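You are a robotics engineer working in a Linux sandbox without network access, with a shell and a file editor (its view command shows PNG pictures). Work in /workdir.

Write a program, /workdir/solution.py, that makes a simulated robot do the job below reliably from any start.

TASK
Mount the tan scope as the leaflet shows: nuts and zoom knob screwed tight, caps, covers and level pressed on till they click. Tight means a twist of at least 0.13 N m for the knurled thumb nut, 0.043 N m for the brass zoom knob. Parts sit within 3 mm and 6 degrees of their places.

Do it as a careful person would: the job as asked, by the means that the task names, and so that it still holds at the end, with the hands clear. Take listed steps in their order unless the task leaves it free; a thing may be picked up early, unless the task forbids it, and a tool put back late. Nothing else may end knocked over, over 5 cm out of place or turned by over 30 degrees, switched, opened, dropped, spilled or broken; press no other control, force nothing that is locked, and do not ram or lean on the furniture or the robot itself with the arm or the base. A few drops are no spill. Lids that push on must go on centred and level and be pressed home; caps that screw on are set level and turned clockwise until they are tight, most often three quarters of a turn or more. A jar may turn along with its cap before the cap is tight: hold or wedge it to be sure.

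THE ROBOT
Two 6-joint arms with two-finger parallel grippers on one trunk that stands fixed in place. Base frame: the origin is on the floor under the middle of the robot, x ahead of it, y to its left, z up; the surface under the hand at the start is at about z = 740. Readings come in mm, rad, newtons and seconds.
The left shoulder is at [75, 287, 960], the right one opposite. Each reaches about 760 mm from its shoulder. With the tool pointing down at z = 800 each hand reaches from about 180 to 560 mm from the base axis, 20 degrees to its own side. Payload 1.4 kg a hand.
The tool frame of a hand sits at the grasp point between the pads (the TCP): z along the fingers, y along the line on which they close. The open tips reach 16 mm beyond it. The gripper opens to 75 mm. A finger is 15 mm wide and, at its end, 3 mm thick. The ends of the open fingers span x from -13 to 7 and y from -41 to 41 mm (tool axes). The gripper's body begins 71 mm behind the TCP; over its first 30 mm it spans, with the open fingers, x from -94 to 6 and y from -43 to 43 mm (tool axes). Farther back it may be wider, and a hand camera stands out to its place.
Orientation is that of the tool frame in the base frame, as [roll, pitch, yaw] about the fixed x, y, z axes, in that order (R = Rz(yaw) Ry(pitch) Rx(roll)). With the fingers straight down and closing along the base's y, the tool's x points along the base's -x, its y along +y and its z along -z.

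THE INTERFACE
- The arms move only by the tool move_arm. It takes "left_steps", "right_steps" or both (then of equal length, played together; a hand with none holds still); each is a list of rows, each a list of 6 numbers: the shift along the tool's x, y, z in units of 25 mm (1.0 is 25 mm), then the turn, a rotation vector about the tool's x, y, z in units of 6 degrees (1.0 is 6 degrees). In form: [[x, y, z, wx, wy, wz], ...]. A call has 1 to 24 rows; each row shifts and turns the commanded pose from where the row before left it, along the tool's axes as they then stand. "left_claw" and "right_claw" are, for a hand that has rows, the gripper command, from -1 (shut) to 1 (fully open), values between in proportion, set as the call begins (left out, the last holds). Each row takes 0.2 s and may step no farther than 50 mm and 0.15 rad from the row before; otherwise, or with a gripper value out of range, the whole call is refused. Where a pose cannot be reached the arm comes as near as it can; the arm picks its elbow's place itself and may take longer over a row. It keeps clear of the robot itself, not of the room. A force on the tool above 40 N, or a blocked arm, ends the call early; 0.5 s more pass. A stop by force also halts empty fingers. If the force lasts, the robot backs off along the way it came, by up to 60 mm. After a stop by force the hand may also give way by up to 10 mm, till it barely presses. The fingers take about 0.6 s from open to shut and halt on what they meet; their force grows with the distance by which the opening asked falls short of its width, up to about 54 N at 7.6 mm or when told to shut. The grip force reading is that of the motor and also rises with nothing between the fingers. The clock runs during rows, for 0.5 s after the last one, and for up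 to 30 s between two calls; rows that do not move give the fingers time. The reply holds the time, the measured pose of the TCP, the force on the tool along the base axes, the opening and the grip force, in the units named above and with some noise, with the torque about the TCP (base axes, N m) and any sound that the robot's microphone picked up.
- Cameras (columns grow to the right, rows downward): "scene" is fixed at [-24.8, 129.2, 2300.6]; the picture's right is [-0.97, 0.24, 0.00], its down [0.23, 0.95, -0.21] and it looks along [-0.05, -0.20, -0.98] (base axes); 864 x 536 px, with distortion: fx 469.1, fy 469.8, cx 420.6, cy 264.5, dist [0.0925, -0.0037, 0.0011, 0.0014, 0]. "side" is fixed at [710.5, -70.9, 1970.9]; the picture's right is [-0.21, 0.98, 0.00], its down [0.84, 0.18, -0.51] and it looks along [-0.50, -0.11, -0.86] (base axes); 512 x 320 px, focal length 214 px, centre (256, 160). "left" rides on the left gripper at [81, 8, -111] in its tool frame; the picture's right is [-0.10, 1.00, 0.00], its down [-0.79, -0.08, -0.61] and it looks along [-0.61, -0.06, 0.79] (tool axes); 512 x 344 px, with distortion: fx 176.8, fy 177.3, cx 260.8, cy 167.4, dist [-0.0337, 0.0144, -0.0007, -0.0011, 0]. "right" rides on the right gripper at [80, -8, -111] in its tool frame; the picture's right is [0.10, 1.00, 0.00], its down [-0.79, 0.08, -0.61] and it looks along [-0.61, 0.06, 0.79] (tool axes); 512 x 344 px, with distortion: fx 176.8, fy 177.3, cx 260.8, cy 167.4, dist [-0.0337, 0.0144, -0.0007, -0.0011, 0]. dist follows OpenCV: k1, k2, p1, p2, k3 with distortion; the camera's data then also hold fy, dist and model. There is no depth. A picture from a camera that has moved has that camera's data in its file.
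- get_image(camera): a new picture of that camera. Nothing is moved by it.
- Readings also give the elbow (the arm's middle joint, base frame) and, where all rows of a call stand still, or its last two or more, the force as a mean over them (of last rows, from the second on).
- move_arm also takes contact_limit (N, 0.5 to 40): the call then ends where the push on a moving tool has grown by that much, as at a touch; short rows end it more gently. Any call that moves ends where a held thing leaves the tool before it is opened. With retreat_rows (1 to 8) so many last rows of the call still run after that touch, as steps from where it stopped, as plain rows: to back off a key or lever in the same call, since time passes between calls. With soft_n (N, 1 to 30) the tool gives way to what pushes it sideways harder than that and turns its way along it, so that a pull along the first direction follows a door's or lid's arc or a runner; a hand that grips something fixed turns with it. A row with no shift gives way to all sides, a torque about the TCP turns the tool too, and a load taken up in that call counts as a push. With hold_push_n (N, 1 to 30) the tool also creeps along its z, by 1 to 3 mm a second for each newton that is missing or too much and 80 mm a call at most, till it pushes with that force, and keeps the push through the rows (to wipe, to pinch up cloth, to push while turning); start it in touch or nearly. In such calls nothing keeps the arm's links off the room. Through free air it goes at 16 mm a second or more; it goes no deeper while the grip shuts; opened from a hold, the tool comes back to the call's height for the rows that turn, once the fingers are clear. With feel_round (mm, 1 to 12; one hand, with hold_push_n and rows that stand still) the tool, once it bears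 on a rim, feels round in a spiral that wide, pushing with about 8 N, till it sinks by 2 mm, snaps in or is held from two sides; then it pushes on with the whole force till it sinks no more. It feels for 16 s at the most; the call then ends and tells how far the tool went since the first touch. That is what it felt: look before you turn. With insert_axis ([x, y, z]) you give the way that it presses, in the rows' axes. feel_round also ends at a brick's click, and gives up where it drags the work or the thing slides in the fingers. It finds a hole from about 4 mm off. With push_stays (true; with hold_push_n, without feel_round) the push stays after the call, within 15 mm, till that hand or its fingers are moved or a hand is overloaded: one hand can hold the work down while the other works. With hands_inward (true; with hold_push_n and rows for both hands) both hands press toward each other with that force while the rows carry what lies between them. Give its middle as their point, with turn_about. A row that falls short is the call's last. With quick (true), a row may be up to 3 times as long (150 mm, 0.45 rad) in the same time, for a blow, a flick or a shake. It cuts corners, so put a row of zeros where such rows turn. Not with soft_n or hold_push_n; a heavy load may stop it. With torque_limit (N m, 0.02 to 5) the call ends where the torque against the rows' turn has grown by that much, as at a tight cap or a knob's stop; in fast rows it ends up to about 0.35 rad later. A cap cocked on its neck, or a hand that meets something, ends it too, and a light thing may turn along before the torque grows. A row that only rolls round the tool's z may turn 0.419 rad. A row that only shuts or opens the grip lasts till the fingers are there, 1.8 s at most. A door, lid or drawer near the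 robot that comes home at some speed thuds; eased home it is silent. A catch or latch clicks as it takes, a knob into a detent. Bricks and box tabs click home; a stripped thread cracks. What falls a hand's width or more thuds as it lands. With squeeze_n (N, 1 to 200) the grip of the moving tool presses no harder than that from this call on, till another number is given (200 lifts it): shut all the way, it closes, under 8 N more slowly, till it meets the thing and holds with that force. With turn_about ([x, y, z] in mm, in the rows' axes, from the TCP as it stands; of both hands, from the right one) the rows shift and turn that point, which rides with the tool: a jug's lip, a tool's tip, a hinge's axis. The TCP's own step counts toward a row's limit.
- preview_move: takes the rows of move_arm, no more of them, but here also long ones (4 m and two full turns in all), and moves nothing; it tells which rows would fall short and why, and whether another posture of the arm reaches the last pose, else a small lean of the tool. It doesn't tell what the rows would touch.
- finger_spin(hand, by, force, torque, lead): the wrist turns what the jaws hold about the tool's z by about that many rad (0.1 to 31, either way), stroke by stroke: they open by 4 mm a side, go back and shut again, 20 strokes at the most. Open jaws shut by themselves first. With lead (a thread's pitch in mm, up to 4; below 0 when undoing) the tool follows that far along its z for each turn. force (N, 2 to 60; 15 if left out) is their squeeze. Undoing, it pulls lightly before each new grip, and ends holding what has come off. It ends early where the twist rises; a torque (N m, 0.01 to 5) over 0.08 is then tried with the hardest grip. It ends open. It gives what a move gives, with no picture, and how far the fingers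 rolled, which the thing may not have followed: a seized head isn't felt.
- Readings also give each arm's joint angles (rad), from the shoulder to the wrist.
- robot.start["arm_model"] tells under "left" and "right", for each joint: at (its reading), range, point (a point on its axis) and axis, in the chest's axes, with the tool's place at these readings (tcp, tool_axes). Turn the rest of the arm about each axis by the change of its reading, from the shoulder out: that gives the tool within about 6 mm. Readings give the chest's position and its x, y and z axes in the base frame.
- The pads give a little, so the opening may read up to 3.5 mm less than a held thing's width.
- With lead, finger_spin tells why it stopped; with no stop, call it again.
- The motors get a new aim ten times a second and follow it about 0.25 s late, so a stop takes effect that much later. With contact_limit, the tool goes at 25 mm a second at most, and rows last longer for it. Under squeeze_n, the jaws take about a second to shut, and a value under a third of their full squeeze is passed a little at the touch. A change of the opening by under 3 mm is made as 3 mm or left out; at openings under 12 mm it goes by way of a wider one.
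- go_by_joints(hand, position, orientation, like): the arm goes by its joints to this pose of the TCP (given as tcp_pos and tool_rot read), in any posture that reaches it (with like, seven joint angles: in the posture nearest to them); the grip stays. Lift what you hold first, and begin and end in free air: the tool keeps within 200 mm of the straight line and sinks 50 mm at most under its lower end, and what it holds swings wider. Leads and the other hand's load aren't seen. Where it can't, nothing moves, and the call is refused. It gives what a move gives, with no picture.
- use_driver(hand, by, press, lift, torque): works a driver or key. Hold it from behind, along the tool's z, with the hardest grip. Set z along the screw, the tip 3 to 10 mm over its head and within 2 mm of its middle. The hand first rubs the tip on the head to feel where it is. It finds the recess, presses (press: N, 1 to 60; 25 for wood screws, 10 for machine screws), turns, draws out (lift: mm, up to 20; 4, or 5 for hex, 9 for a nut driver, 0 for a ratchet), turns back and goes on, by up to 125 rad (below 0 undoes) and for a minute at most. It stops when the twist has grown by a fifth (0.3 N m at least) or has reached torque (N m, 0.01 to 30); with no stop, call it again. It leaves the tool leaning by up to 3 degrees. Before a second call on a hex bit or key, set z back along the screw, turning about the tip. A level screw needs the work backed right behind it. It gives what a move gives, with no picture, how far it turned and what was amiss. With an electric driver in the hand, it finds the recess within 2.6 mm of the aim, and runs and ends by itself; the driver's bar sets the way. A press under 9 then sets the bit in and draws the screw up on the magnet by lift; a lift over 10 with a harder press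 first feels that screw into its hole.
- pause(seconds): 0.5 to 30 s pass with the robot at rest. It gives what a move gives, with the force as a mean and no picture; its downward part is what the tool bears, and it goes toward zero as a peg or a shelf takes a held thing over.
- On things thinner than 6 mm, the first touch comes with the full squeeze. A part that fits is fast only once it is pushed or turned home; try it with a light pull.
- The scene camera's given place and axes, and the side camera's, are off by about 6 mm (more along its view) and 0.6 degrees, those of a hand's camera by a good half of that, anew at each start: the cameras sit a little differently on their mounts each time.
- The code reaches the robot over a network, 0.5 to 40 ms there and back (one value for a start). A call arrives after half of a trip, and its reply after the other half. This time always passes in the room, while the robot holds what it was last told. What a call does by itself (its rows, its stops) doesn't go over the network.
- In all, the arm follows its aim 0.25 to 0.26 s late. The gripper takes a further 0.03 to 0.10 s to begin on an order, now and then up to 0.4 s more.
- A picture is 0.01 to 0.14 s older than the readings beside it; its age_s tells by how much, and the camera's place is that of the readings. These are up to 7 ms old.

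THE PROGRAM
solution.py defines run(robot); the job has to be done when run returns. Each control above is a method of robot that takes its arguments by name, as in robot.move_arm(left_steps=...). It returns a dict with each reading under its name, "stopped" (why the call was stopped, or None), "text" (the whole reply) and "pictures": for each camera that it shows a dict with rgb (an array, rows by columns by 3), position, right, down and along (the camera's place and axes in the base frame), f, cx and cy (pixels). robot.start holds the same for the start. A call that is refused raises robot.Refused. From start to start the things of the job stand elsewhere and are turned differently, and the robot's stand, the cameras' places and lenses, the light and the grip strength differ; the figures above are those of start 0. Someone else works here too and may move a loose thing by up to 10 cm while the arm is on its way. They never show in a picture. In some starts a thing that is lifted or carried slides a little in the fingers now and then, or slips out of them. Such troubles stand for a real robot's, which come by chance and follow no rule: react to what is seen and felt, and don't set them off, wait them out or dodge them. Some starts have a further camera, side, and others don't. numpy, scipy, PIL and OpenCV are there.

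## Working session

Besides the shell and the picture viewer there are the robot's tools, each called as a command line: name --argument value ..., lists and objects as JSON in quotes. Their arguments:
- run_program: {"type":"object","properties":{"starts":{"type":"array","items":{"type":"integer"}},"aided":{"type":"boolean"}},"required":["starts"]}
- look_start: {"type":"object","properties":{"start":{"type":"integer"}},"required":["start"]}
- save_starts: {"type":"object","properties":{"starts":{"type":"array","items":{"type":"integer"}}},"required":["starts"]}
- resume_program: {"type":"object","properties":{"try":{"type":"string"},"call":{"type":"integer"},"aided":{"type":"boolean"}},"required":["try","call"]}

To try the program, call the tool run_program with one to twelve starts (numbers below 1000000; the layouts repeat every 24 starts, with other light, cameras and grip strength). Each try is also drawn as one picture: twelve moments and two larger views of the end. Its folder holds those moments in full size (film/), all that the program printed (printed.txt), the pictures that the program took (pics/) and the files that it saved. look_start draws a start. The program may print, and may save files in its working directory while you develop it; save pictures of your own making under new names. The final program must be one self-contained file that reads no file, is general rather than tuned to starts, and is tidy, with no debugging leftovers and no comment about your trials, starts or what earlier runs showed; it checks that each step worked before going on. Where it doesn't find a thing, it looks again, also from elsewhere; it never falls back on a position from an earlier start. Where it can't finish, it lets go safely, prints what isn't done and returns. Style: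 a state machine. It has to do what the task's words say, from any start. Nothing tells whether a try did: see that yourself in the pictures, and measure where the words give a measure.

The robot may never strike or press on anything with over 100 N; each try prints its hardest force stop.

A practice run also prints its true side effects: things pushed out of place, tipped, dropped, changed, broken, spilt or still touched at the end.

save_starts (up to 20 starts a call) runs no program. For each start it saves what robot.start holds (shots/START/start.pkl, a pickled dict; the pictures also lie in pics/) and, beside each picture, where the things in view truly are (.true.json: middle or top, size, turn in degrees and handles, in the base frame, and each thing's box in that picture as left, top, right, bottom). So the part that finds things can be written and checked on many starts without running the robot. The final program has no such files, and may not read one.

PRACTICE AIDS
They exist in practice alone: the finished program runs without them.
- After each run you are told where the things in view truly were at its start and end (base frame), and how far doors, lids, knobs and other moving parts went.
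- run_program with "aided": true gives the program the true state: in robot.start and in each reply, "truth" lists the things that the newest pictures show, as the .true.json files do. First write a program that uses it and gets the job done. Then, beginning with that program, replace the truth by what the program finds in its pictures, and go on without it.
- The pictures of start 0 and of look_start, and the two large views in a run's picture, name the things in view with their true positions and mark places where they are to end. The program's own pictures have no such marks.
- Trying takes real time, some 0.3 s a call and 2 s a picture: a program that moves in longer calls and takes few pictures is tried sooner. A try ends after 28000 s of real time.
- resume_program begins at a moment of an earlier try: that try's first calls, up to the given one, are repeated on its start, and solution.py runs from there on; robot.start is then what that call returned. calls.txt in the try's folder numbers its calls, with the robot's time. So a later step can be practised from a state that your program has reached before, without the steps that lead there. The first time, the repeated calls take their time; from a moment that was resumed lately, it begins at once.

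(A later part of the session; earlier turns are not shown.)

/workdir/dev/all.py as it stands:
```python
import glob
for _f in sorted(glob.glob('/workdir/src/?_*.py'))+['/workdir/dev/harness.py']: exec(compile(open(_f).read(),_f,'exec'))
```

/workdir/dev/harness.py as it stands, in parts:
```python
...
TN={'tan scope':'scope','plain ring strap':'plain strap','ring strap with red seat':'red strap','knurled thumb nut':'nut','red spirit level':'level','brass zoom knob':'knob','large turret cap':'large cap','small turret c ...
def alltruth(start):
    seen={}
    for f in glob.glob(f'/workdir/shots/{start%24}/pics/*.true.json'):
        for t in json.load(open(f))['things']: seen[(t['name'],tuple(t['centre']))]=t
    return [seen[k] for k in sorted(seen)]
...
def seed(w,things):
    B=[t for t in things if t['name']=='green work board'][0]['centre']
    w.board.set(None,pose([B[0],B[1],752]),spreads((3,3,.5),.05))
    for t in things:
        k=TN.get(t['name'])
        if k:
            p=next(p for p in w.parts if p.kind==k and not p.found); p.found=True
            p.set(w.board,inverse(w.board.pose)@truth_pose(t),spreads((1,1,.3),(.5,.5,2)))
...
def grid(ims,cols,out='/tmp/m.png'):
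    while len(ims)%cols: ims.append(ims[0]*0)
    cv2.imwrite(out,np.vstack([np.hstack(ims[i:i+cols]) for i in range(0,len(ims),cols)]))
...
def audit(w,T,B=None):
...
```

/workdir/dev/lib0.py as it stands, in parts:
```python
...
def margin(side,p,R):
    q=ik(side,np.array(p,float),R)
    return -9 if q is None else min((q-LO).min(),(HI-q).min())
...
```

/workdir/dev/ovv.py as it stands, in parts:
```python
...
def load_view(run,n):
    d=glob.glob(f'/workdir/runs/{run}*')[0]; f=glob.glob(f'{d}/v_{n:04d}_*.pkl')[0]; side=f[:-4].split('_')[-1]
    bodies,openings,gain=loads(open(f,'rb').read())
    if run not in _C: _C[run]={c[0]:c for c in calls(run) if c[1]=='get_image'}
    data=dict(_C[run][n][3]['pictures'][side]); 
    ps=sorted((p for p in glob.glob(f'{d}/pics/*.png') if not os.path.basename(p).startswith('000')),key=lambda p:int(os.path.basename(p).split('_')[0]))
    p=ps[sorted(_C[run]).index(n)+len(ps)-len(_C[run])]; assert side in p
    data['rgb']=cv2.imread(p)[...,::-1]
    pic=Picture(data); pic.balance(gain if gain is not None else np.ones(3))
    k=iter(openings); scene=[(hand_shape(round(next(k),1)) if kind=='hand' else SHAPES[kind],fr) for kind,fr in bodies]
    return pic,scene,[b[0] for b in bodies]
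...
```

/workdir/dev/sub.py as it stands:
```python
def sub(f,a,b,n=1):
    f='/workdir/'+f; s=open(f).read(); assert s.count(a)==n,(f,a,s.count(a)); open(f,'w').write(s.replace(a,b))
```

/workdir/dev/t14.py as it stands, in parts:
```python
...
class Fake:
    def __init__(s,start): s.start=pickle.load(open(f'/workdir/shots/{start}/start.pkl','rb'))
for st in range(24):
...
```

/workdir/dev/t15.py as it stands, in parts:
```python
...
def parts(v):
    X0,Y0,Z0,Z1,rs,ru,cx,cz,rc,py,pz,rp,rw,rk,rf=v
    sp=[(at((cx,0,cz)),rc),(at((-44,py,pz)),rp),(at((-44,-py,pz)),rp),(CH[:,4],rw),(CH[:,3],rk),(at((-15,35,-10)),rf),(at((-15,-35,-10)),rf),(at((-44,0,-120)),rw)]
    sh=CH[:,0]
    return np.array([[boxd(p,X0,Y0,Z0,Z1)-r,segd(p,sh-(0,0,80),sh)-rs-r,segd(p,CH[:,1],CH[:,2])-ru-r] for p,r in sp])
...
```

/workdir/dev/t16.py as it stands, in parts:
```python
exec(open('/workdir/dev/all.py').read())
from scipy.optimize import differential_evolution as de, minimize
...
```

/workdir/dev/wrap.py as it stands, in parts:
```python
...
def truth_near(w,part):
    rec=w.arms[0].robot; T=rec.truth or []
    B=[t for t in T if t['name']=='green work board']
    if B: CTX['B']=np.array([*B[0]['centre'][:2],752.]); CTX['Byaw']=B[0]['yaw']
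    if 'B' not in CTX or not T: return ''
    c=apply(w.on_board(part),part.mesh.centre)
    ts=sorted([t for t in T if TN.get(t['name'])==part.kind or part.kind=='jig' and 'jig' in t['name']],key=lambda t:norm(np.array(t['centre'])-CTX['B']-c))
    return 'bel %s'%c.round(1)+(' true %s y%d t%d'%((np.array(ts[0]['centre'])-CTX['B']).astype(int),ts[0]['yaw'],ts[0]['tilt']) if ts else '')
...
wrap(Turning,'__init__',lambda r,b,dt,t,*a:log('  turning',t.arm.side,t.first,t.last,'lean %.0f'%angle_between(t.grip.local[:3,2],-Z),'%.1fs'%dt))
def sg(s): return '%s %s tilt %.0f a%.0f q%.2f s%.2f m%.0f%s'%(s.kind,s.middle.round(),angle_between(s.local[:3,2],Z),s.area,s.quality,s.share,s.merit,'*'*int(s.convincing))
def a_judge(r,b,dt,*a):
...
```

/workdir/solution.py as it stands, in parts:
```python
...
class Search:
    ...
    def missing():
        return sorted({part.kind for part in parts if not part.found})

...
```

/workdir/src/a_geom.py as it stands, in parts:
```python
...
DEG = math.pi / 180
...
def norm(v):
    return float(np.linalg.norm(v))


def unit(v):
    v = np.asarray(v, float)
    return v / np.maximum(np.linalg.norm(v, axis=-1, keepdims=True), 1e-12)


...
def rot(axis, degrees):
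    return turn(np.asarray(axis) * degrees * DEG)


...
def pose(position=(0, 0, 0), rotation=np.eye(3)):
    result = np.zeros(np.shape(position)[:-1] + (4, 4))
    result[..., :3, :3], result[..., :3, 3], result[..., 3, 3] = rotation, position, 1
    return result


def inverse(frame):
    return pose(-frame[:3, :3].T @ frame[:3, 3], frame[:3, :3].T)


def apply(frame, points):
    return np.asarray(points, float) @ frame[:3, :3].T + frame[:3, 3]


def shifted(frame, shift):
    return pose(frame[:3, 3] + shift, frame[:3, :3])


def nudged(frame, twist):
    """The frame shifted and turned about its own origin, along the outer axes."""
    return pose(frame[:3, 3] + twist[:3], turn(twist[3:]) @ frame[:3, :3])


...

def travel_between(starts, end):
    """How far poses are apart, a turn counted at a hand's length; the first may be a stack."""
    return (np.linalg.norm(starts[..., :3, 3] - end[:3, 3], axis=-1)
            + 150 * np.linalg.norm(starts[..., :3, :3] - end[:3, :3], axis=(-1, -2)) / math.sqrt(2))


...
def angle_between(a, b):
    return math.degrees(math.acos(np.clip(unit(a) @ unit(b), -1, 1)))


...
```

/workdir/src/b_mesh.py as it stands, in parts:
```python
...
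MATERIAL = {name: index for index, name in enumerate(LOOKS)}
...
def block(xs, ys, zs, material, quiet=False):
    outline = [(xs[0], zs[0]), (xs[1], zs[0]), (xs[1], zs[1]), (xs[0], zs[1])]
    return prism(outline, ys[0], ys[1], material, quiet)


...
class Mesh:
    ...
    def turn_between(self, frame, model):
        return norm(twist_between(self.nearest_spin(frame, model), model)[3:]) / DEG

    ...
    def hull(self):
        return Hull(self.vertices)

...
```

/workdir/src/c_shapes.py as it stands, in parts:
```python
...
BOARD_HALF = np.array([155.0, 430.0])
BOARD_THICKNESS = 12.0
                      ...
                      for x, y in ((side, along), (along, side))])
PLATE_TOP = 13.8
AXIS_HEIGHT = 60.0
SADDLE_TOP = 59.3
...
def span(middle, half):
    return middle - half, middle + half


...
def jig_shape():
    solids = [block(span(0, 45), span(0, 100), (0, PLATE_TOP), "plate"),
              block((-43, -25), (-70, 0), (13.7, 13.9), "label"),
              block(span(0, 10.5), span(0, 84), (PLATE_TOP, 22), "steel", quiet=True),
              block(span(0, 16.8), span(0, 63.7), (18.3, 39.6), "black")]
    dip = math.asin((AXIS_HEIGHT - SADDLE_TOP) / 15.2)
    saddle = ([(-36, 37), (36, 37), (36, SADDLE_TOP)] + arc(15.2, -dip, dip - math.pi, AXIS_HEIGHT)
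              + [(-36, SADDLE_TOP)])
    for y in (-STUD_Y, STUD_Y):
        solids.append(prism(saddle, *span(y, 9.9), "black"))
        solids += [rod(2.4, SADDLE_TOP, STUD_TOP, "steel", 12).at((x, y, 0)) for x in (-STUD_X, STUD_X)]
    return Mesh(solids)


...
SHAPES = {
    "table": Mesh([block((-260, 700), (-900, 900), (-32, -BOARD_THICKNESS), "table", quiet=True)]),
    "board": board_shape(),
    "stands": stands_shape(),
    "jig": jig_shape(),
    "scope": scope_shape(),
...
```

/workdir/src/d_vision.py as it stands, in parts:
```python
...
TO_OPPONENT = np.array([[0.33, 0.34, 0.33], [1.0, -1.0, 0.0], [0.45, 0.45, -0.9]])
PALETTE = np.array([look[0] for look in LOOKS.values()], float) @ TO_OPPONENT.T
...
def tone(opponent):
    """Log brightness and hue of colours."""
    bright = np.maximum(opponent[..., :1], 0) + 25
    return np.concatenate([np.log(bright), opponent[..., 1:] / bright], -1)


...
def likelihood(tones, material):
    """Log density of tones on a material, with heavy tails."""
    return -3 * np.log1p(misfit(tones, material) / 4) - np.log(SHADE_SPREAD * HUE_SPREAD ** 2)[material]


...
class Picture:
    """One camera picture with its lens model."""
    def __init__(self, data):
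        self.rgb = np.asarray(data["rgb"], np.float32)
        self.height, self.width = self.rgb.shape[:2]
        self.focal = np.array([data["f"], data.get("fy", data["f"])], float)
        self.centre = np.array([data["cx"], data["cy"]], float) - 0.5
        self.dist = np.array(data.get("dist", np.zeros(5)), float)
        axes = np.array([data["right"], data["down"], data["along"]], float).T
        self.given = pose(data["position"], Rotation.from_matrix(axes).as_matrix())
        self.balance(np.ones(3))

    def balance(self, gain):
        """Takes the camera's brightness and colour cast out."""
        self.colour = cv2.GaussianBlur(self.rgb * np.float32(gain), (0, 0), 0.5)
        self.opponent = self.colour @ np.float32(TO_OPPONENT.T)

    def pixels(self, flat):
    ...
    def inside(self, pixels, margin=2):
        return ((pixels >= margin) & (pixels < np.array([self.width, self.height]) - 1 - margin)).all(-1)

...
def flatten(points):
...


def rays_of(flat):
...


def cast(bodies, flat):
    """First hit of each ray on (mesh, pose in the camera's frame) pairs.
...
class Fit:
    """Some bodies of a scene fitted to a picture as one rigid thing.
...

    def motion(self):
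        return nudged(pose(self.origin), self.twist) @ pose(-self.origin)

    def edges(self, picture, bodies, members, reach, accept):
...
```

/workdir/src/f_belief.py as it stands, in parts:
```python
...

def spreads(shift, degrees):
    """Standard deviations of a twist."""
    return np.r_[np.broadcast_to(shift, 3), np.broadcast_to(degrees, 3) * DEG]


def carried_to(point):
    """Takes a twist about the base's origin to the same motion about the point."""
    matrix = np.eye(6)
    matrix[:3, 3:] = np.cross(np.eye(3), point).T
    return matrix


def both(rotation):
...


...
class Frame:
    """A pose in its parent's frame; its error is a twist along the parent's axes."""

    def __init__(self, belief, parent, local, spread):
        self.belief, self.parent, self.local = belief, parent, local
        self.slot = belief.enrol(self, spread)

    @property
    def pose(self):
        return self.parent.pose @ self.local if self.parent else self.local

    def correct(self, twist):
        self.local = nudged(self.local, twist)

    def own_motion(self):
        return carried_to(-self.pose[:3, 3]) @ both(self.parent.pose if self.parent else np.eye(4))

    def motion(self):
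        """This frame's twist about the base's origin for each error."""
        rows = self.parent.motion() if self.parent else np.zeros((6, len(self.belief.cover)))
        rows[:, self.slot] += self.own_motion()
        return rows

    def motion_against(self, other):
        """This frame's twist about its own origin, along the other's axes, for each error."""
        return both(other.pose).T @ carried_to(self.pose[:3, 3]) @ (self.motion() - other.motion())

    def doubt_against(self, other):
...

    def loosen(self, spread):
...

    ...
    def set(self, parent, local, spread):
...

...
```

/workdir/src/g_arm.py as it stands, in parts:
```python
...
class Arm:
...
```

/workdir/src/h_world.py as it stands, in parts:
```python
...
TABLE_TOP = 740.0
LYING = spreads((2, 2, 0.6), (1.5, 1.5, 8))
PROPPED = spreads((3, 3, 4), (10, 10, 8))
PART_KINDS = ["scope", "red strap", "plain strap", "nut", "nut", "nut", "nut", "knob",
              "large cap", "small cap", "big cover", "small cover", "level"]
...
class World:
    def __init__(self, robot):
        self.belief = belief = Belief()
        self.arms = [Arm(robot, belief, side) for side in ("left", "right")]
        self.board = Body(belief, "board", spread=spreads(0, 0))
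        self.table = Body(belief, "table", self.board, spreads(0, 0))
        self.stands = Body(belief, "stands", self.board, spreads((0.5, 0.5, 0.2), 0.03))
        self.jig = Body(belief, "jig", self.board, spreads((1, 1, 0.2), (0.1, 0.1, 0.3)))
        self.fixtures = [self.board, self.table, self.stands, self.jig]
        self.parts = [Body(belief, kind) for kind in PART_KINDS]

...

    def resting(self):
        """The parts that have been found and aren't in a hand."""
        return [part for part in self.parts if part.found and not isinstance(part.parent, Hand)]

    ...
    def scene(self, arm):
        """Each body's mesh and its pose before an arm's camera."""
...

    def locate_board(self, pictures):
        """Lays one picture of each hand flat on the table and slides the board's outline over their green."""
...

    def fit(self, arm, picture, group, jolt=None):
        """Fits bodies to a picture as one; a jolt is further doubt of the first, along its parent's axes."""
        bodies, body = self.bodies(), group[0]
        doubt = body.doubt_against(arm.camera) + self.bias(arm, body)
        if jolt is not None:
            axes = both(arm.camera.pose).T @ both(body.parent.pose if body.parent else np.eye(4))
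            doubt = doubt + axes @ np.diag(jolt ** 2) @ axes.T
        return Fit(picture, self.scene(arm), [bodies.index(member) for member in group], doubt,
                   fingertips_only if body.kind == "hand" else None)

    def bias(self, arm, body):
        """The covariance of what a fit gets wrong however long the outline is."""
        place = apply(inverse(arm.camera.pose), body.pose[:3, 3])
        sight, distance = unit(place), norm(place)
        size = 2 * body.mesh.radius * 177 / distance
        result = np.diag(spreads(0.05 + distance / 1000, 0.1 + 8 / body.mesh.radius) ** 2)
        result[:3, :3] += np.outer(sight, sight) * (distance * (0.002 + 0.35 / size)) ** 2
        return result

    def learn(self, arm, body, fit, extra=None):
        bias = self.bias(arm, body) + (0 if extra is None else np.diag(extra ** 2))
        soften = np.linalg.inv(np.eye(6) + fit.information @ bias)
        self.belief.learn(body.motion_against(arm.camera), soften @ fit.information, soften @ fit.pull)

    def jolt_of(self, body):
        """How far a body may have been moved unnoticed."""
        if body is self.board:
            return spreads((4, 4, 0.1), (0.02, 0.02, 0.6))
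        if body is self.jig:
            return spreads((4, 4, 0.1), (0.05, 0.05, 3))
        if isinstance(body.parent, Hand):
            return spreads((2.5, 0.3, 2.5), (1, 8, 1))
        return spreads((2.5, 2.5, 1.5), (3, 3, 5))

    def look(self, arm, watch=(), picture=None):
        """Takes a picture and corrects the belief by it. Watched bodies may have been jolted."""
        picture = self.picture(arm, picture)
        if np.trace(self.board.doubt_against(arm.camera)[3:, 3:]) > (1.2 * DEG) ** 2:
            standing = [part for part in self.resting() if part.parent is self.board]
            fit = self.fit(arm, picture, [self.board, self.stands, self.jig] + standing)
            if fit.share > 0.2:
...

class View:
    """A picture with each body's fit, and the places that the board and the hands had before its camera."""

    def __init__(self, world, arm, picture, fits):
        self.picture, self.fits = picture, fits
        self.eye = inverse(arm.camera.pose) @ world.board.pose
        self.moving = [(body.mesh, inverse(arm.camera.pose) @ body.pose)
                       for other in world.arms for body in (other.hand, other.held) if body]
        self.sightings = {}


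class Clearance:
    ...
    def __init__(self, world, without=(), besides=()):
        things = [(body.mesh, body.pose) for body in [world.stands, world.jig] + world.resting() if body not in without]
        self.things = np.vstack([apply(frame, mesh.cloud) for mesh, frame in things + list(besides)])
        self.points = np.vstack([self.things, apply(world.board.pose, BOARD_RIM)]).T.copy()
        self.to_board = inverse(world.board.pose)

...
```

```bash
cd /workdir; cat > /tmp/ed2.py <<'EOF'
exec(open('/workdir/dev/sub.py').read())
f='src/h_world.py'
s=open('/workdir/'+f).read()
a=s.index('    def fit(self, arm, picture, group'); b=s.index('class View:')
s=s[:a]+'''    def fit(self, arm, picture, group, jolt=None):
        """Fits bodies to a picture as one; a jolt is further doubt of the first, along its parent's axes."""
        bodies, body = self.bodies(), group[0]
        doubt = body.doubt_against(arm.camera) + fit_bias(body.mesh, inverse(arm.camera.pose) @ body.pose)
        if jolt is not None:
            axes = both(arm.camera.pose).T @ both(body.parent.pose if body.parent else np.eye(4))
            doubt = doubt + axes @ np.diag(jolt ** 2) @ axes.T
        return Fit(picture, self.scene(arm), [bodies.index(member) for member in group], doubt,
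                   fingertips_only if body.kind == "hand" else None)

    def learn(self, arm, body, fit, extra=np.zeros(6)):
        bias = fit_bias(body.mesh, inverse(arm.camera.pose) @ body.pose) + np.diag(extra ** 2)
        self.belief.learn(body.motion_against(arm.camera), *fit.softened(bias))

    def jolts_of(self, body):
        """How far a body may have been moved unnoticed: a little, or a good deal."""
        if body is self.board:
            return [spreads((4, 4, 0.1), (0.02, 0.02, 0.6))]
        if body is self.jig:
            return [spreads((4, 4, 0.1), (0.05, 0.05, 3)), spreads((16, 16, 0.1), (0.05, 0.05, 9))]
        if isinstance(body.parent, Hand):
            return [spreads((2.5, 0.4, 2.5), (2, 8, 2)), spreads((5, 0.5, 5), (4, 16, 4))]
        return [spreads((2.5, 2.5, 1.5), (3, 3, 5))]

    def refit(self, arm, picture, body, fit):
        """A poor fit gives way to a clearly better one farther off."""
        for jolt, poor in zip(self.jolts_of(body), (0.62, 0.3)):
            if fit.share < poor and fit.amount > 15:
                wide = self.fit(arm, picture, [body], jolt)
                if wide.amount > 15 and wide.share > max(1.2 * fit.share + 0.05, 0.35):
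                    body.loosen(jolt)
                    return wide
        return fit

    def look(self, arm, watch=(), picture=None):
        """Takes a picture and corrects the belief by it. Watched bodies may have been jolted."""
        picture = self.picture(arm, picture)
        if np.trace(self.board.doubt_against(arm.camera)[3:, 3:]) > (1.2 * DEG) ** 2:
            standing = [part for part in self.resting() if part.parent is self.board]
            fit = self.fit(arm, picture, [self.board, self.stands, self.jig] + standing)
            if fit.share > 0.2:
                self.learn(arm, self.board, fit, spreads(1.0, 0.3))
        held = [part for part in self.parts if isinstance(part.parent, Hand)]
        for part in held:
            part.loosen(CREEP)
        fits = {}
        for body in [self.jig, self.board, self.stands] + self.resting() + held + [arm.hand] * (not arm.held):
            fits[body] = self.fit(arm, picture, [body])
            if body in (self.jig, self.board, *held, *watch):
                fits[body] = self.refit(arm, picture, body, fits[body])
            if fits[body].good:
                self.learn(arm, body, fits[body])
        return View(self, arm, picture, fits)

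    def floors(self, points):
        """The height of what a thing would lie on, at points of the board's frame."""
        on_jig = (np.abs(apply(inverse(self.jig.local), points)[..., :2]) < PLATE_HALF).all(-1)
        on_board = (np.abs(points[..., :2]) < BOARD_HALF).all(-1)
        return np.where(on_jig, PLATE_TOP, np.where(on_board, 0.0, -BOARD_THICKNESS))

    def bears(self, mesh, local):
        """Whether a thing would lie on something here, and not in it."""
        points = apply(local, mesh.cloud)
        gaps = points[:, 2] - self.floors(points)
        return gaps.min() < 3 and (gaps < -2.5).mean() < 0.06


'''+s[b:]
s=s.replace('''LYING = spreads((2, 2, 0.6), (1.5, 1.5, 8))
PROPPED = spreads((3, 3, 4), (10, 10, 8))
''','''LYING = spreads((2, 2, 0.5), (0.6, 0.6, 8))
PROPPED = spreads((3, 3, 4), (10, 10, 8))
CREEP = spreads((0.2, 0.03, 0.2), (0.05, 0.4, 0.05))
''')
s=s.replace('''        self.arms = [Arm(robot, belief, side) for side in ("left", "right")]
''','''        self.heard = []
        self.arms = [Arm(robot, belief, side, self.heard) for side in ("left", "right")]
''')
s=s.replace('''        self.sightings = {}

''','''        self.guesses = {}

''')
s=s.replace('''        things = [(body.mesh, body.pose) for body in [world.stands, world.jig] + world.resting() if body not in without]
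''','''        things = [(body.mesh, body.pose) for body in [world.stands, world.jig] + world.parts
                  if body.found and body not in without]
''')
open('/workdir/'+f,'w').write(s)
sub('src/c_shapes.py','PLATE_TOP = 13.8\n','PLATE_HALF, PLATE_TOP = (45.0, 100.0), 13.8\n')
sub('src/c_shapes.py','block(span(0, 45), span(0, 100), (0, PLATE_TOP), "plate")','block(span(0, PLATE_HALF[0]), span(0, PLATE_HALF[1]), (0, PLATE_TOP), "plate")')
f='src/d_vision.py'
sub(f,'''    def motion(self):
        return nudged(pose(self.origin), self.twist) @ pose(-self.origin)
''','''    @property
    def good(self):
        return self.share > 0.25 and self.amount > 10

    def softened(self, bias):
        """What the fit tells of the twist, in information form, if it is wrong by a bias of this covariance."""
        soften = np.linalg.inv(np.eye(6) + self.information @ bias)
        return soften @ self.information, soften @ self.pull

    def motion(self):
        return nudged(pose(self.origin), self.twist) @ pose(-self.origin)
''')
s=open('/workdir/'+f).read().rstrip('\n')+'''


def fit_bias(mesh, frame):
    """The covariance of what a fit gets wrong however long the outline is; the frame is before the camera."""
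    sight, distance = unit(frame[:3, 3]), norm(frame[:3, 3])
    size = 2 * mesh.radius * 177 / distance
    result = np.diag(spreads(0.05 + distance / 1000, 0.1 + 8 / mesh.radius) ** 2)
    result[:3, :3] += np.outer(sight, sight) * (distance * (0.002 + 1.4 * mesh.swell / size)) ** 2
    return result


'''
s=s.replace('''        self.colour = cv2.GaussianBlur(self.rgb * np.float32(gain), (0, 0), 0.5)
        self.opponent = self.colour @ np.float32(TO_OPPONENT.T)
''','''        self.opponent = cv2.GaussianBlur(self.rgb * np.float32(gain), (0, 0), 0.5) @ np.float32(TO_OPPONENT.T)
''').replace('self.rgb = np.asarray(data["rgb"], np.float32)','self.rgb = np.asarray(data["rgb"])')
open('/workdir/'+f,'w').write(s)
# spreads() is needed before the belief section
s=open('/workdir/src/f_belief.py').read()
a=s.index('def spreads'); b=s.index('def carried_to'); fn=s[a:b]
open('/workdir/src/f_belief.py','w').write(s[:a]+s[b:])
sub('src/a_geom.py','def travel_between',fn+'def travel_between')
EOF
python3 /tmp/ed2.py
cat > src/i_search.py <<'EOF'
# ---------------------------------------------------------------------------
# Finding parts: whatever the known scene doesn't explain is matched against their shapes
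# ---------------------------------------------------------------------------

# How the board's stands hold some of the parts. These are only the first guesses to be tested.
ON_STANDS = {
    "scope": pose((110, 215, 34.4)),
    "knob": pose((-20, -370, 24)),
    "small cap": pose((-70, 281, 14), rot(Y, -90)),
    "big cover": pose((-74, -164, 29), rot(X, 90)),
    "small cover": pose((-59, 364, 23.6), rot(X, -90)),
}
STANDING = spreads((2, 2, 0.5), (1, 1, 2))
VIEW_ERROR = np.diag(spreads(0.7, 0.7) ** 2)


def grown(mask, pixels):
    return cv2.dilate(np.uint8(mask), np.ones((2 * pixels + 1,) * 2)) > 0


def usualness(mesh, local):
    """Most parts stand upright and nuts lie flat; another attitude has to fit clearly better."""
    usual = 90 if mesh is SHAPES["nut"] else 0
    return 1.0 if abs(angle_between(local[:3, 2], Z) - usual) < 4 else 0.85


class Search:
    """One view, set against the scene without some of its parts."""

    def __init__(self, world, view, without=()):
        self.world, self.picture, self.eye = world, view.picture, view.eye
        picture, self.camera = view.picture, inverse(view.eye)[:3, 3]
        self.tones = tone(picture.opponent)
        self.flat = np.float32(picture.flat(np.moveaxis(np.mgrid[:picture.height, :picture.width][::-1], 0, -1)))
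        self.scene = [(body.mesh, self.eye @ world.on_board(body))
                      for body in world.fixtures + world.resting() if body not in without] + view.moving
        coarse = self.flat[::2, ::2]
        self.depth, owner, material = (
            np.kron(np.float32(value).reshape(coarse.shape[:2]), np.ones((2, 2), "f"))[:picture.height, :picture.width]
            for value in cast(self.scene, coarse.reshape(-1, 2))[:3])
        self.background = np.full(material.shape, -np.inf, "f")
        for index in np.unique(material).astype(int):
            near = grown(material == index, 2)
            self.background[near] = np.maximum(self.background[near], likelihood(self.tones[near], index))
        self.on_table = (owner >= 0) & (owner < len(world.fixtures))
        self.known_odds = {}

    def odds(self, material):
        """For each pixel, from -1 to 1: whether it looks more like this material than like the scene."""
        if material not in self.known_odds:
            rival = np.maximum(self.background, likelihood(tone(PALETTE)[material], material) - 4.5)
            self.known_odds[material] = np.float32(np.clip((likelihood(self.tones, material) - rival) / 2.5, -1, 1))
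        return self.known_odds[material]

    def any_odds(self, mesh, window=...):
        return np.max([self.odds(material)[window] for material in mesh.colours], 0)

    def shows(self, mesh, local):
        middle = apply(self.eye @ local, mesh.centre)
        return middle[2] > 40 and np.abs(flatten(middle)).max() < 1.8 and self.picture.inside(
            self.picture.pixels(flatten(middle)))

    def window(self, mesh, local):
        """The rows and columns that the mesh covers, with a margin."""
        pixels = self.picture.pixels(flatten(apply(self.eye @ local, mesh.vertices)))
        low = np.clip(pixels.min(0) - 5, 0, 1e4).astype(int)
        high = np.clip(pixels.max(0) + 6, 0, 1e4).astype(int)
        stride = 1 + int(mesh.radius * self.picture.focal[0] / norm(apply(self.eye @ local, mesh.centre)) / 36)
        return slice(low[1], high[1], stride), slice(low[0], high[0], stride)

    def stamp(self, mesh, local, window):
        """The mesh's depth and material at each pixel of a window."""
        flat = self.flat[window]
        depth, _, material, _ = cast([(mesh, self.eye @ local)], flat.reshape(-1, 2))
        return depth.reshape(flat.shape[:2]), material.reshape(flat.shape[:2])

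    def refine(self, mesh, local, cover):
        """Fits the mesh's outline near a pose of some covariance. Gives the new pose and covariance, and the fit."""
        axes, frame = both(self.eye), self.eye @ local
        fit = Fit(self.picture, self.scene + [(mesh, frame)], [len(self.scene)], axes @ cover @ axes.T + VIEW_ERROR)
        if fit.good:
            information, pull = fit.softened(fit_bias(mesh, frame) + VIEW_ERROR)
            cover = cover @ np.linalg.inv(np.eye(6) + axes.T @ information @ axes @ cover)
            local = nudged(local, cover @ axes.T @ pull)
        return local, cover, fit

    def count(self, mesh, local):
        """The pixels that speak for the mesh at a pose less those against it, and how many it covers."""
        if not self.shows(mesh, local):
            return 0.0, 0.0
        window = self.window(mesh, local)
        depth, material = self.stamp(mesh, local, window)
        seen = depth < self.depth[window] + 2
        score = sum(self.odds(index)[window][seen & (material == index)].sum() for index in np.unique(material))
        score -= 0.7 * np.maximum(self.any_odds(mesh, window)[grown(seen, 3) & ~grown(seen, 1)], 0).sum()
        return max(score, -0.3 * seen.sum()) * window[0].step ** 2, seen.sum() * window[0].step ** 2

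    def place_of(self, blob):
        return apply(inverse(self.eye), np.median(rays_of(self.flat[blob]) * self.depth[blob][:, None], 0))

    def blobs(self, mesh, region):
        """Masks of unexplained patches that have the mesh's colours and about its size."""
        odd = (cv2.blur(self.any_odds(mesh), (3, 3)) > 0) & self.on_table
        count, labels = cv2.connectedComponents(cv2.morphologyEx(np.uint8(odd), cv2.MORPH_OPEN, np.ones((3, 3))))
        areas = np.bincount(labels[labels > 0], (self.depth[labels > 0] / self.picture.focal[0]) ** 2, count)
        sizes = np.sort(np.ptp(mesh.vertices, axis=0))
        fitting = (areas > 0.25 * sizes[0] * sizes[1]) & (areas < 6 * sizes[1] * sizes[2])
        masks = (labels == label for label in np.flatnonzero(fitting))
        return [mask for mask in masks if region(self.place_of(mask))]

    def point_at(self, pixel, height):
        """Where a pixel's ray passes a height above the board."""
        ray = rays_of(self.picture.flat(pixel)) @ self.eye[:3, :3]
        return self.camera + ray * (height - self.camera[2]) / ray[2]

    def slide(self, mesh, local, reach):
        """Slides the mesh's image about by some pixels. Gives the best score, its shift and the image's area."""
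        window = self.window(mesh, local)
        material, stride = self.stamp(mesh, local, window)[1], window[0].step
        if not material.any():
            return 0, np.zeros(2), 1
        slack = stride * math.ceil(reach / stride)
        rows, columns = (np.clip(part.start - slack + stride * np.arange(size + 2 * slack // stride), 0, limit - 1)
                         for part, size, limit in zip(window, material.shape, self.depth.shape))
        scores = sum(cv2.matchTemplate(self.odds(index)[np.ix_(rows, columns)], np.float32(material == index), cv2.TM_CCORR)
                     for index in np.unique(material[material > 0]))
        shift = np.array(np.unravel_index(scores.argmax(), scores.shape)[::-1]) * stride - slack
        return scores.max() * stride ** 2, shift, np.count_nonzero(material) * stride ** 2

    def layings(self, mesh, blob):
        """The best few ways to lay the mesh over a blob, at the height of the board."""
        pixels = np.argwhere(blob)[:, ::-1]
        results = []
        for rest in mesh.rests:
            middle = apply(rest, mesh.centre)
            place = self.point_at(pixels.mean(0), middle[2])
            step = 360 / np.clip(round(mesh.radius), 16, 72)
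            for yaw in np.arange(0, 360 / len(mesh.spins) if abs(rest[2, 2]) > 0.99 else 360, step):
                local = pose(place, rot(Z, yaw)) @ pose(-middle) @ rest
                score, shift, area = self.slide(mesh, local, 2 + np.ptp(pixels, axis=0).max() / 3)
                if score > 0.15 * area:
                    results.append((score * usualness(mesh, local), local, place, shift))
        best = []
        results.sort(key=lambda result: -result[0])
        for score, local, place, shift in results:
            if score > 0.75 * results[0][0] and all(mesh.turn_between(local, other) > 40 for other in best):
                best.append(shifted(local, self.point_at(pixels.mean(0) + shift, place[2]) - place))
        return best[:3]

    def guesses(self, mesh, region):
        """Poses in which the mesh might lie in a region of the board's frame, each with its spread.
        Near an edge it may lie on either level, or be propped up between them."""
        found = []
        for local in (local for blob in self.blobs(mesh, region) for local in self.layings(mesh, blob)):
            ray = apply(local, mesh.centre) - self.camera
            for floor in (-BOARD_THICKNESS, 0, PLATE_TOP):
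                moved = shifted(local, ray * floor / ray[2])
                floors = self.world.floors(apply(moved, mesh.hull.corners))
                if floor in floors:
                    found += [(moved, LYING), (moved, PROPPED)]
        return found


class Sighting:
    """A part of some kind fitted near a pose to several views, and how well it explains them."""

    def __init__(self, searches, kind, local, spread):
        mesh, cover, fits = SHAPES[kind], np.diag(spread ** 2), []
        searches = sorted((search for search in searches if search.shows(mesh, local)),
                          key=lambda search: norm(search.camera - local[:3, 3]))[:3]
        for search in searches:
            local, cover, fit = search.refine(mesh, local, cover)
            fits.append(fit)
        self.kind, self.local, self.spread = kind, local, np.sqrt(np.diag(cover)) + spreads((0.7, 0.7, 0), (0, 0, 1))
        score, self.area = np.sum([(0, 0)] + [search.count(mesh, local) for search in searches], 0)
        self.share = sum(fit.share * fit.amount for fit in fits) / max(sum(fit.amount for fit in fits), 1)
        self.quality = score / max(self.area, 1)
        self.merit = score * (0.5 + self.share) * usualness(mesh, local) * (0.92 if spread is PROPPED else 1)
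        self.convincing = self.area > 45 and self.quality + self.share > 0.72 and min(self.quality, self.share) > 0.2


def work_area(place):
    return (np.abs(place[:2] - (20, 0)) < BOARD_HALF + (68, 50)).all()


def overlap(mesh, frame, other, other_frame):
    """Whether two shapes would take up much the same room."""
    if norm(apply(frame, mesh.centre) - apply(other_frame, other.centre)) > mesh.radius + other.radius:
        return False
    if mesh.radius > other.radius:
        return overlap(other, other_frame, mesh, frame)
    points = apply(inverse(other_frame) @ frame, mesh.cloud)
    if other is SHAPES["scope"]:
        return (np.hypot(points[:, 0], points[:, 2]) < 14).mean() > 0.2
    return (other.hull.gaps(points.T) < 1).mean() > 0.2


def adopt(world, sightings):
    """Gives missing parts the places of the best convincing sightings, as far as those are free."""
    for sighting in sorted(sightings, key=lambda sighting: -sighting.merit):
        part = next((part for part in world.missing() if part.kind == sighting.kind), None)
        if part and sighting.convincing and not any(
                overlap(part.mesh, sighting.local, other.mesh, world.on_board(other)) for other in world.resting()):
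            part.set(world.board, sighting.local, sighting.spread)
            part.found = True


def distinct(mesh, guesses):
    """The guesses, less those that repeat an earlier one."""
    kept = []
    for local, spread in guesses:
        if not any(spread is own and norm(local[:3, 3] - other[:3, 3]) < 3 and mesh.turn_between(local, other) < 14
                   for other, own in kept):
            kept.append((local, spread))
    return kept


def discover(world, views):
    """Looks for the missing parts in some views: on their stands, where they last were, and all over the work area."""
    def kinds():
        return sorted({part.kind for part in world.missing()})

    searches = [Search(world, view) for view in views]
    standing = [Sighting(searches, kind, ON_STANDS[kind], STANDING) for kind in kinds() if kind in ON_STANDS]
    adopt(world, [sighting for sighting in standing if sighting.quality + sighting.share > 0.9])
    if any(sighting.kind not in kinds() for sighting in standing):
        searches.clear()
        searches += [Search(world, view) for view in views if kinds()]
    sightings = standing + [Sighting(searches, part.kind, world.on_board(part), spread)
                            for part in world.missing() if part.parent for spread in (LYING, PROPPED)]
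    for kind in kinds():
        for view, search in zip(views, searches):
            if kind not in view.guesses:
                view.guesses[kind] = search.guesses(SHAPES[kind], work_area)
        guesses = distinct(SHAPES[kind], [guess for view in views for guess in view.guesses[kind]])
        fitted = [Sighting(searches, kind, *guess) for guess in guesses]
        sightings += [sighting for sighting in fitted if world.bears(SHAPES[kind], sighting.local)]
    adopt(world, sightings)
    return not kinds()


def confirm(world, view, part):
    """Whether a close view shows the part as it is believed to lie, and no other attitude fits better."""
    search, mesh, local = Search(world, view, [part]), part.mesh, world.on_board(part)
    here = Sighting([search], part.kind, local, spreads(0.7, 1.5))
    if not here.convincing or part.kind == "scope":
        return here.convincing
    rivals = [Sighting([search], part.kind, *guess)
              for guess in search.guesses(mesh, lambda place: norm((place - local[:3, 3])[:2]) < mesh.radius + 25)]
    return not any(rival.merit > 1.12 * here.merit and mesh.turn_between(rival.local, local) > 35
                   and overlap(mesh, rival.local, mesh, local) for rival in rivals)


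EOF
python3 - <<'EOF'
exec(open('/workdir/dev/sub.py').read())
sub('src/h_world.py','''    def resting(self):''','''    def missing(self):
        return [part for part in self.parts if not part.found]

    def resting(self):''')
EOF
ls runs | head -60 | tr '\n' ' '; cat dev/t15.py dev/t16.py
```

```text
002_start1 004_start0 005_start7 006_start5 007_start16 007_start2 007_start9 008_start1 009_start1 010_start1 011_start1 012_start1 013_start1 014_start1 015_start1 016_start1 017_start1 018_start1 019_start1 020_start1 021_start1 021_start2 021_start7 022_start1 023_start1 023_start2 023_start7 023_start8 024_start1 025_start0 025_start1 025_start2 025_start3 exec(open('/workdir/dev/all.py').read())
import re
from scipy.optimize import differential_evolution as de, minimize
D=[d for s in (0,1) for d in pickle.load(open(f'/workdir/runs/025_start{s}/probe.pkl','rb')) if 'joint' not in d[5] and 'other arm' not in d[5]]
bad=np.array(['body' in d[5] for d in D]); T=np.array([d[1] for d in D])
short=np.array([float(re.search(r'short by ([0-9.]+) mm',d[5]).group(1)) if b else 0 for d,b in zip(D,bad)])
J=solve('right',T); CH=np.array([chain('right',j)[1] for j in J])
def at(p): return T[:,:3,:3]@np.array(p,float)+T[:,:3,3]
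def boxd(p,X0,Y0,Z0,Z1):
    g=np.stack([p[...,0]-X0,np.abs(p[...,1])-Y0,np.maximum(Z0-p[...,2],p[...,2]-Z1)],-1)
    return (np.linalg.norm(np.maximum(g,0),axis=-1)+np.minimum(g.max(-1),0))
def segd(p,a,b):
    t=np.clip(((p-a)*(b-a)).sum(-1)/((b-a)**2).sum(-1),0,1); return np.linalg.norm(p-a-t[...,None]*(b-a),axis=-1)
def parts(v):
    X0,Y0,Z0,Z1,rs,ru,cx,cz,rc,py,pz,rp,rw,rk,rf=v
    sp=[(at((cx,0,cz)),rc),(at((-44,py,pz)),rp),(at((-44,-py,pz)),rp),(CH[:,4],rw),(CH[:,3],rk),(at((-15,35,-10)),rf),(at((-15,-35,-10)),rf),(at((-44,0,-120)),rw)]
    sh=CH[:,0]
    return np.array([[boxd(p,X0,Y0,Z0,Z1)-r,segd(p,sh-(0,0,80),sh)-rs-r,segd(p,CH[:,1],CH[:,2])-ru-r] for p,r in sp])
def dist(v): return parts(v).min((0,1))
def loss(v):
    d=dist(v); return np.logaddexp(0,np.where(bad,d,-d)/4).sum()
r=de(loss,[(40,200),(100,400),(600,950),(880,1100),(20,90),(20,90),(60,110),(-140,-100),(20,70),(0,50),(-110,-60),(30,70),(40,40.1),(20,70),(0,40)],seed=0,maxiter=200,popsize=10,tol=1e-3)
print(r.x.round(),r.fun); d=dist(r.x)
print('bad with d>0',np.sort(d[bad&(d>0)]).round()); print('ok with d<0',np.sort(d[~bad&(d<0)]).round())
p=parts(r.x); print(np.bincount(p.reshape(-1,len(T)).argmin(0)[bad],minlength=24).reshape(8,3))
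for i in np.flatnonzero(bad&(d>8))[:12]: print(d[i].round(),short[i],T[i][:3,3].round(),T[i][:3,2],T[i][:3,0],'wrist',CH[i,4].round(),'cam',at((88,0,-121))[i].round())
exec(open('/workdir/dev/all.py').read())
from scipy.optimize import differential_evolution as de, minimize
D=[d for s in (2,3) for d in pickle.load(open(f'/workdir/runs/025_start{s}/probe.pkl','rb')) if 'joint' not in d[5] and 'body' not in d[5]]
bad=np.array(['other arm' in d[5] for d in D]); T=np.array([d[1] for d in D])
J=solve('right',T); CH=np.array([chain('right',j)[1] for j in J])
T2=np.array([chain('left',d[3])[0] for d in D]); CH2=np.array([chain('left',d[3])[1] for d in D])
def sp(T,CH,v):
    cx,cz,rc,py,pz,rp,rw,rk,rf,ra,px,fx=v
    at=lambda p:T[:,:3,:3]@np.array(p,float)+T[:,:3,3]
    s=[(at((cx,0,cz)),rc),(at((px,py,pz)),rp),(at((px,-py,pz)),rp),(CH[:,4],rw),(CH[:,3],rk),(at((fx,38,-15)),rf),(at((fx,-38,-15)),rf),(at((20,0,-125)),rc)]+[(CH[:,2]*k+CH[:,3]*(1-k),ra) for k in (.25,.5,.75,1)]
    return np.stack([p for p,r in s],1),np.array([r for p,r in s])
def dist(v):
    a,r=sp(T,CH,v); b,_=sp(T2,CH2,v)
    return (np.linalg.norm(a[:,:,None]-b[:,None],axis=-1)-r[:,None]-r).min((1,2))
def loss(v):
    d=dist(v); return np.logaddexp(0,np.where(bad,d/4,-d/10)).sum()
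r=de(loss,[(50,110),(-145,-100),(15,60),(0,50),(-110,-50),(30,70),(20,70),(20,70),(0,40),(20,60),(-60,-30),(-40,0)],seed=0,maxiter=100,popsize=8,tol=1e-3)
print(r.x.round(),r.fun); d=dist(r.x)
print('bad with d>0',np.sort(d[bad&(d>0)]).round()); print('ok with d<0',np.sort(d[~bad&(d<0)]).round())
for v in ([70,-132,28,15,-88,54,42,40,20,40,-44,-15],[70,-132,30,15,-88,56,45,45,24,45,-44,-15]):
    d=dist(v); print('bad with d>0',np.sort(d[bad&(d>0)]).round()); print('ok with d<0',np.sort(d[~bad&(d<0)]).round())
```

```bash
cd /workdir; cat > dev/t17.py <<'EOF'
# discover on recorded views: t17.py RUN n,n,.. | t17.py start S..
__name__='x'
exec(open('/workdir/dev/ovv.py').read())
class Fake:
    def __init__(s,start): s.start=pickle.load(open(f'/workdir/shots/{start}/start.pkl','rb'))
def rec_view(w,run,n):
    pic,scene,kinds=load_view(run,n); v=object.__new__(View); v.picture=pic; v.guesses={}
    v.eye=scene[kinds.index('board')][1]; v.moving=[b for b,k in zip(scene,kinds) if k=='hand']
    w.jig.local=inverse(v.eye)@scene[kinds.index('jig')][1]; return v
def sg(s): return '%s %s tilt %.0f a%.0f q%.2f s%.2f m%.0f%s'%(s.kind,apply(s.local,SHAPES[s.kind].centre).round(),angle_between(s.local[:3,2],Z),s.area,s.quality,s.share,s.merit,'*'*int(s.convincing))
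_ad=adopt; V=os.environ.get('V')
def adopt(w,ss):
    if V:
        for s in sorted(ss,key=lambda s:(s.kind,-s.merit)):
            if s.kind==V and s.merit>0 or V=='all' and s.convincing: print('   ',sg(s))
    _ad(w,ss)
def errs(w,T):
    B=np.array([t['centre'] for t in T if t['name']=='green work board'][0],float); B[2]=752
    return ' '.join('%.0f'%min(norm(np.array(t['centre'])-B-apply(w.on_board(p),p.mesh.centre)) for t in T if TN.get(t['name'])==p.kind) for p in w.resting())
if sys.argv[1]=='start':
  for st in map(int,sys.argv[2:]):
    f=Fake(st); w=World(f); t=time.process_time(); pics=[Picture(f.start['pictures'][a.side]) for a in w.arms]; w.locate_board(pics)
    views=[w.look(a,picture=p) for a,p in zip(w.arms,pics)]
    discover(w,views); print(st,audit(w,alltruth(st)),'|',errs(w,alltruth(st)),'%.1fs'%(time.process_time()-t),flush=True)
else:
    run=sys.argv[1]; st=int(run.split('start')[1]); w=World(Fake(st)); t=time.process_time()
    ns=[int(x) for x in sys.argv[2].split(',')] if len(sys.argv)>2 else sorted(int(os.path.basename(f)[2:6]) for f in glob.glob(f'/workdir/runs/{run}/v_*'))[2:6]
    discover(w,[rec_view(w,run,n) for n in ns]); print(run,ns,audit(w,alltruth(st)),'|',errs(w,alltruth(st)),'%.1fs'%(time.process_time()-t))
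EOF
export OMP_NUM_THREADS=1; mkdir -p /tmp/hold; mv src/j_plan.py src/k_kit.py src/l_skills.py src/m_job.py /tmp/hold/; (for r in 023_start1 023_start2 021_start1; do python3 dev/t17.py $r; done) & (for r in 023_start7 023_start8 021_start7 021_start2; do python3 dev/t17.py $r; done); wait; mv /tmp/hold/* src/
```

```text
023_start7 [3, 5, 8, 10]  | 3 1 1 1 2 2 2 1 2 2 1 2 1 18.1s
023_start1 [2, 4, 7, 9]  | 3 1 1 1 2 1 2 1 3 2 1 3 1 23.7s
023_start8 [3, 5, 8, 10] miss nut[156   4] | 3 1 1 2 1 3 1 2 1 1 2 2 23.2s
021_start7 [] miss big cover[ -74 -164]; miss knob[ -20 -370]; miss nut[-130 -106]; miss nut[-106 -330]; miss nut[ -59 -399]; miss nut[  69 -421]; miss large cap[-111  254]; miss plain strap[ 83 -84]; miss level[145 -41]; miss red strap[-132 -239]; miss small cover[-59 364]; miss small cap[-70 281]; miss scope[110 215] |  0.0s
021_start2 [] miss big cover[ -74 -164]; miss knob[ -20 -370]; miss nut[-128   29]; miss nut[ -88 -113]; miss nut[ -65 -347]; miss nut[  59 -248]; miss large cap[ 30 378]; miss plain strap[ -23 -236]; miss level[  10 -400]; miss red strap[142  -8]; miss small cover[-59 364]; miss small cap[-70 281]; miss scope[110 215] |  0.0s
023_start2 [2, 4, 7, 9]  | 3 1 1 2 1 1 2 1 3 2 1 2 2 22.4s
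021_start1 [] miss big cover[ -74 -164]; miss knob[ -20 -370]; miss nut[-143 -145]; miss nut[ -95 -347]; miss nut[-73  20]; miss nut[ 144 -126]; miss large cap[-113  299]; miss plain strap[123  -4]; miss level[  13 -187]; miss red strap[  61 -174]; miss small cover[-59 364]; miss small cap[-70 281]; miss scope[110 215] |  0.0s
```

```bash
cd /workdir; export OMP_NUM_THREADS=1; sed -i "s#glob.glob('/workdir/src/?_\*.py')#glob.glob('/workdir/src/['+__import__('os').environ.get('SRC','a-z')+']_*.py')#" dev/all.py; export SRC=a-i; (V=nut python3 dev/t17.py 023_start8 | awk '{print}' | sort -t'm' -k2 | grep -E "\[ ?1[456]" | head -20) & python3 -m cProfile -o /tmp/p.prof dev/t17.py 023_start1; wait; python3 -c "
import pstats; pstats.Stats('/tmp/p.prof').sort_stats('cumtime').print_stats(22)" | cut -c1-150 | tail -26; python3 dev/ovv.py 023_start8 3,5,8,10 - 40 1
```

```text
    nut [157.   4.  12.] tilt 88 a387 q0.08 s0.71 m34
    nut [157.   4.  10.] tilt 90 a384 q0.08 s0.73 m38
023_start8 [3, 5, 8, 10] miss nut[156   4] | 3 1 1 2 1 3 1 2 1 1 2 2 21.6s
023_start1 [2, 4, 7, 9]  | 3 1 1 1 2 1 2 1 3 2 1 3 1 27.4s

   ncalls  tottime  percall  cumtime  percall filename:lineno(function)
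    389/1    0.004    0.000   27.911   27.911 {built-in method builtins.exec}
        1    0.001    0.001   27.911   27.911 dev/t17.py:1(<module>)
        1    0.003    0.003   27.400   27.400 /workdir/src/i_search.py:218(discover)
       20    0.003    0.000   17.010    0.851 /workdir/src/i_search.py:150(guesses)
      135    0.001    0.000   16.839    0.125 /workdir/src/i_search.py:154(<genexpr>)
      140    0.140    0.001   16.838    0.120 /workdir/src/i_search.py:130(layings)
    11844    0.244    0.000   15.985    0.001 /workdir/src/i_search.py:116(slide)
    16618    5.442    0.000   12.581    0.001 /workdir/src/d_vision.py:99(cast)
      259    0.009    0.000    9.635    0.037 /workdir/src/i_search.py:167(__init__)
      655    0.014    0.000    9.054    0.014 /workdir/src/i_search.py:77(refine)
      655    0.020    0.000    8.954    0.014 /workdir/src/d_vision.py:280(__init__)
    13017    0.047    0.000    7.253    0.001 {built-in method builtins.sum}
    12499    0.068    0.000    7.252    0.001 /workdir/src/i_search.py:71(stamp)
    32499    0.426    0.000    7.137    0.000 /workdir/src/i_search.py:125(<genexpr>)
     2103    0.016    0.000    7.054    0.003 /workdir/src/d_vision.py:312(edges)
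     2103    0.072    0.000    6.978    0.003 /workdir/src/d_vision.py:168(__init__)
    20655    6.496    0.000    6.496    0.000 {matchTemplate}
     2008    0.197    0.000    3.688    0.002 /workdir/src/d_vision.py:197(measure)
   334795    1.818    0.000    1.818    0.000 {method 'reduce' of 'numpy.ufunc' objects}
```

View /tmp/m.png

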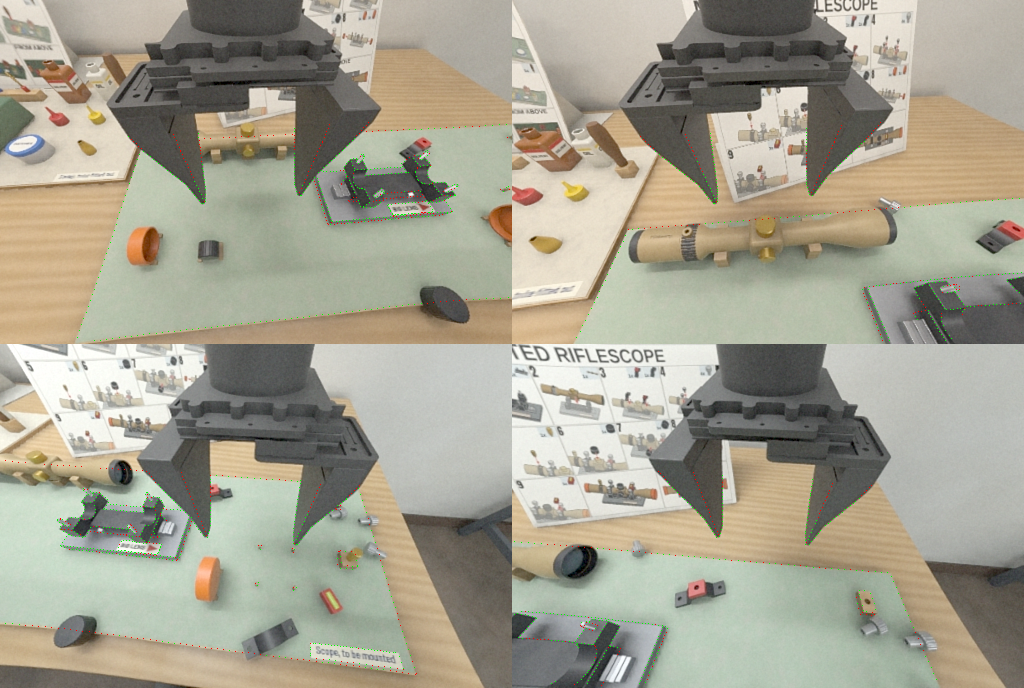

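```bash
cd /workdir; export OMP_NUM_THREADS=1 SRC=a-i; cat > /tmp/q.py <<'EOF'
import sys; sys.argv=['x','start']
exec(open('/workdir/dev/t17.py').read())
ims=[]
for run,ns in (('023_start8',(3,5,8,10)),('023_start2',(2,4,7,9)),('023_start1',(2,4,7,9))):
    st=int(run.split('start')[1]); w=World(Fake(st)); views=[rec_view(w,run,n) for n in ns]
    jl=w.jig.local; seed(w,alltruth(st)); nuts=[p for p in w.parts if p.kind=='nut']
    S=[Search(w,v,nuts) for v in views]
    for p in nuts:
        L=w.on_board(p); s=max((Sighting(S,'nut',L@pose(rotation=rot(X,f)),LYING) for f in (0,180)),key=lambda s:s.merit+s.share); print(run,sg(s),[np.round(x.count(p.mesh,s.local)) for x in S])
        for x in S:
            if x.count(p.mesh,s.local)[1]>60:
                c=x.picture.pixels(flatten(apply(x.eye@s.local,p.mesh.centre))).round().astype(int); c=np.clip(c,18,(512-18,344-18)); win=slice(c[1]-18,c[1]+18),slice(c[0]-18,c[0]+18)
                a=x.picture.rgb[win][...,::-1]; o=np.uint8(127+127*x.odds(MATERIAL['steel'])[win])[...,None].repeat(3,2); d,m=x.stamp(p.mesh,s.local,win); o[...,2][np.isfinite(d)]=255
                ims.append(cv2.resize(np.hstack([a,o]),None,fx=3,fy=3,interpolation=cv2.INTER_NEAREST))
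grid(ims,6)
EOF
python3 /tmp/q.py
```

```text
023_start8 nut [  -2. -419.   10.] tilt 90 a219 q0.33 s0.56 m76* [array([0., 0.]), array([0., 0.]), array([ 72., 219.]), array([0., 0.])]
023_start8 nut [  58. -419.   10.] tilt 90 a680 q0.56 s0.56 m404* [array([0., 0.]), array([0., 0.]), array([ 73., 180.]), array([308., 500.])]
023_start8 nut [  68. -368.   10.] tilt 90 a551 q0.55 s0.41 m273* [array([0., 0.]), array([0., 0.]), array([ 64., 161.]), array([237., 390.])]
023_start8 nut [157.   4.  11.] tilt 90 a387 q0.08 s0.74 m37 [array([0., 0.]), array([ 72., 196.]), array([0., 0.]), array([-42., 191.])]
023_start2 nut [-129.   29.   11.] tilt 90 a817 q0.60 s0.53 m509* [array([197., 365.]), array([0., 0.]), array([295., 452.]), array([0., 0.])]
023_start2 nut [ -89. -113.   10.] tilt 90 a638 q0.52 s0.51 m335* [array([167., 357.]), array([0., 0.]), array([163., 281.]), array([0., 0.])]
023_start2 nut [ -66. -348.   10.] tilt 90 a298 q0.77 s0.49 m228* [array([0., 0.]), array([0., 0.]), array([230., 298.]), array([0., 0.])]
023_start2 nut [  59. -249.   10.] tilt 90 a709 q0.50 s0.61 m398* [array([ 76., 189.]), array([0., 0.]), array([ 67., 154.]), array([215., 366.])]
023_start1 nut [-144. -144.   10.] tilt 90 a383 q0.69 s0.48 m259* [array([0., 0.]), array([0., 0.]), array([263., 383.]), array([0., 0.])]
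023_start1 nut [ -96. -348.   10.] tilt 90 a295 q0.66 s0.57 m207* [array([0., 0.]), array([0., 0.]), array([194., 295.]), array([0., 0.])]
023_start1 nut [-74.  20.  11.] tilt 90 a522 q0.62 s0.50 m326* [array([167., 246.]), array([0., 0.]), array([158., 276.]), array([0., 0.])]
023_start1 nut [ 145. -125.   11.] tilt 90 a486 q0.40 s0.63 m222* [array([ 42., 120.]), array([ 85., 226.]), array([22., 77.]), array([ 89., 183.])]
```

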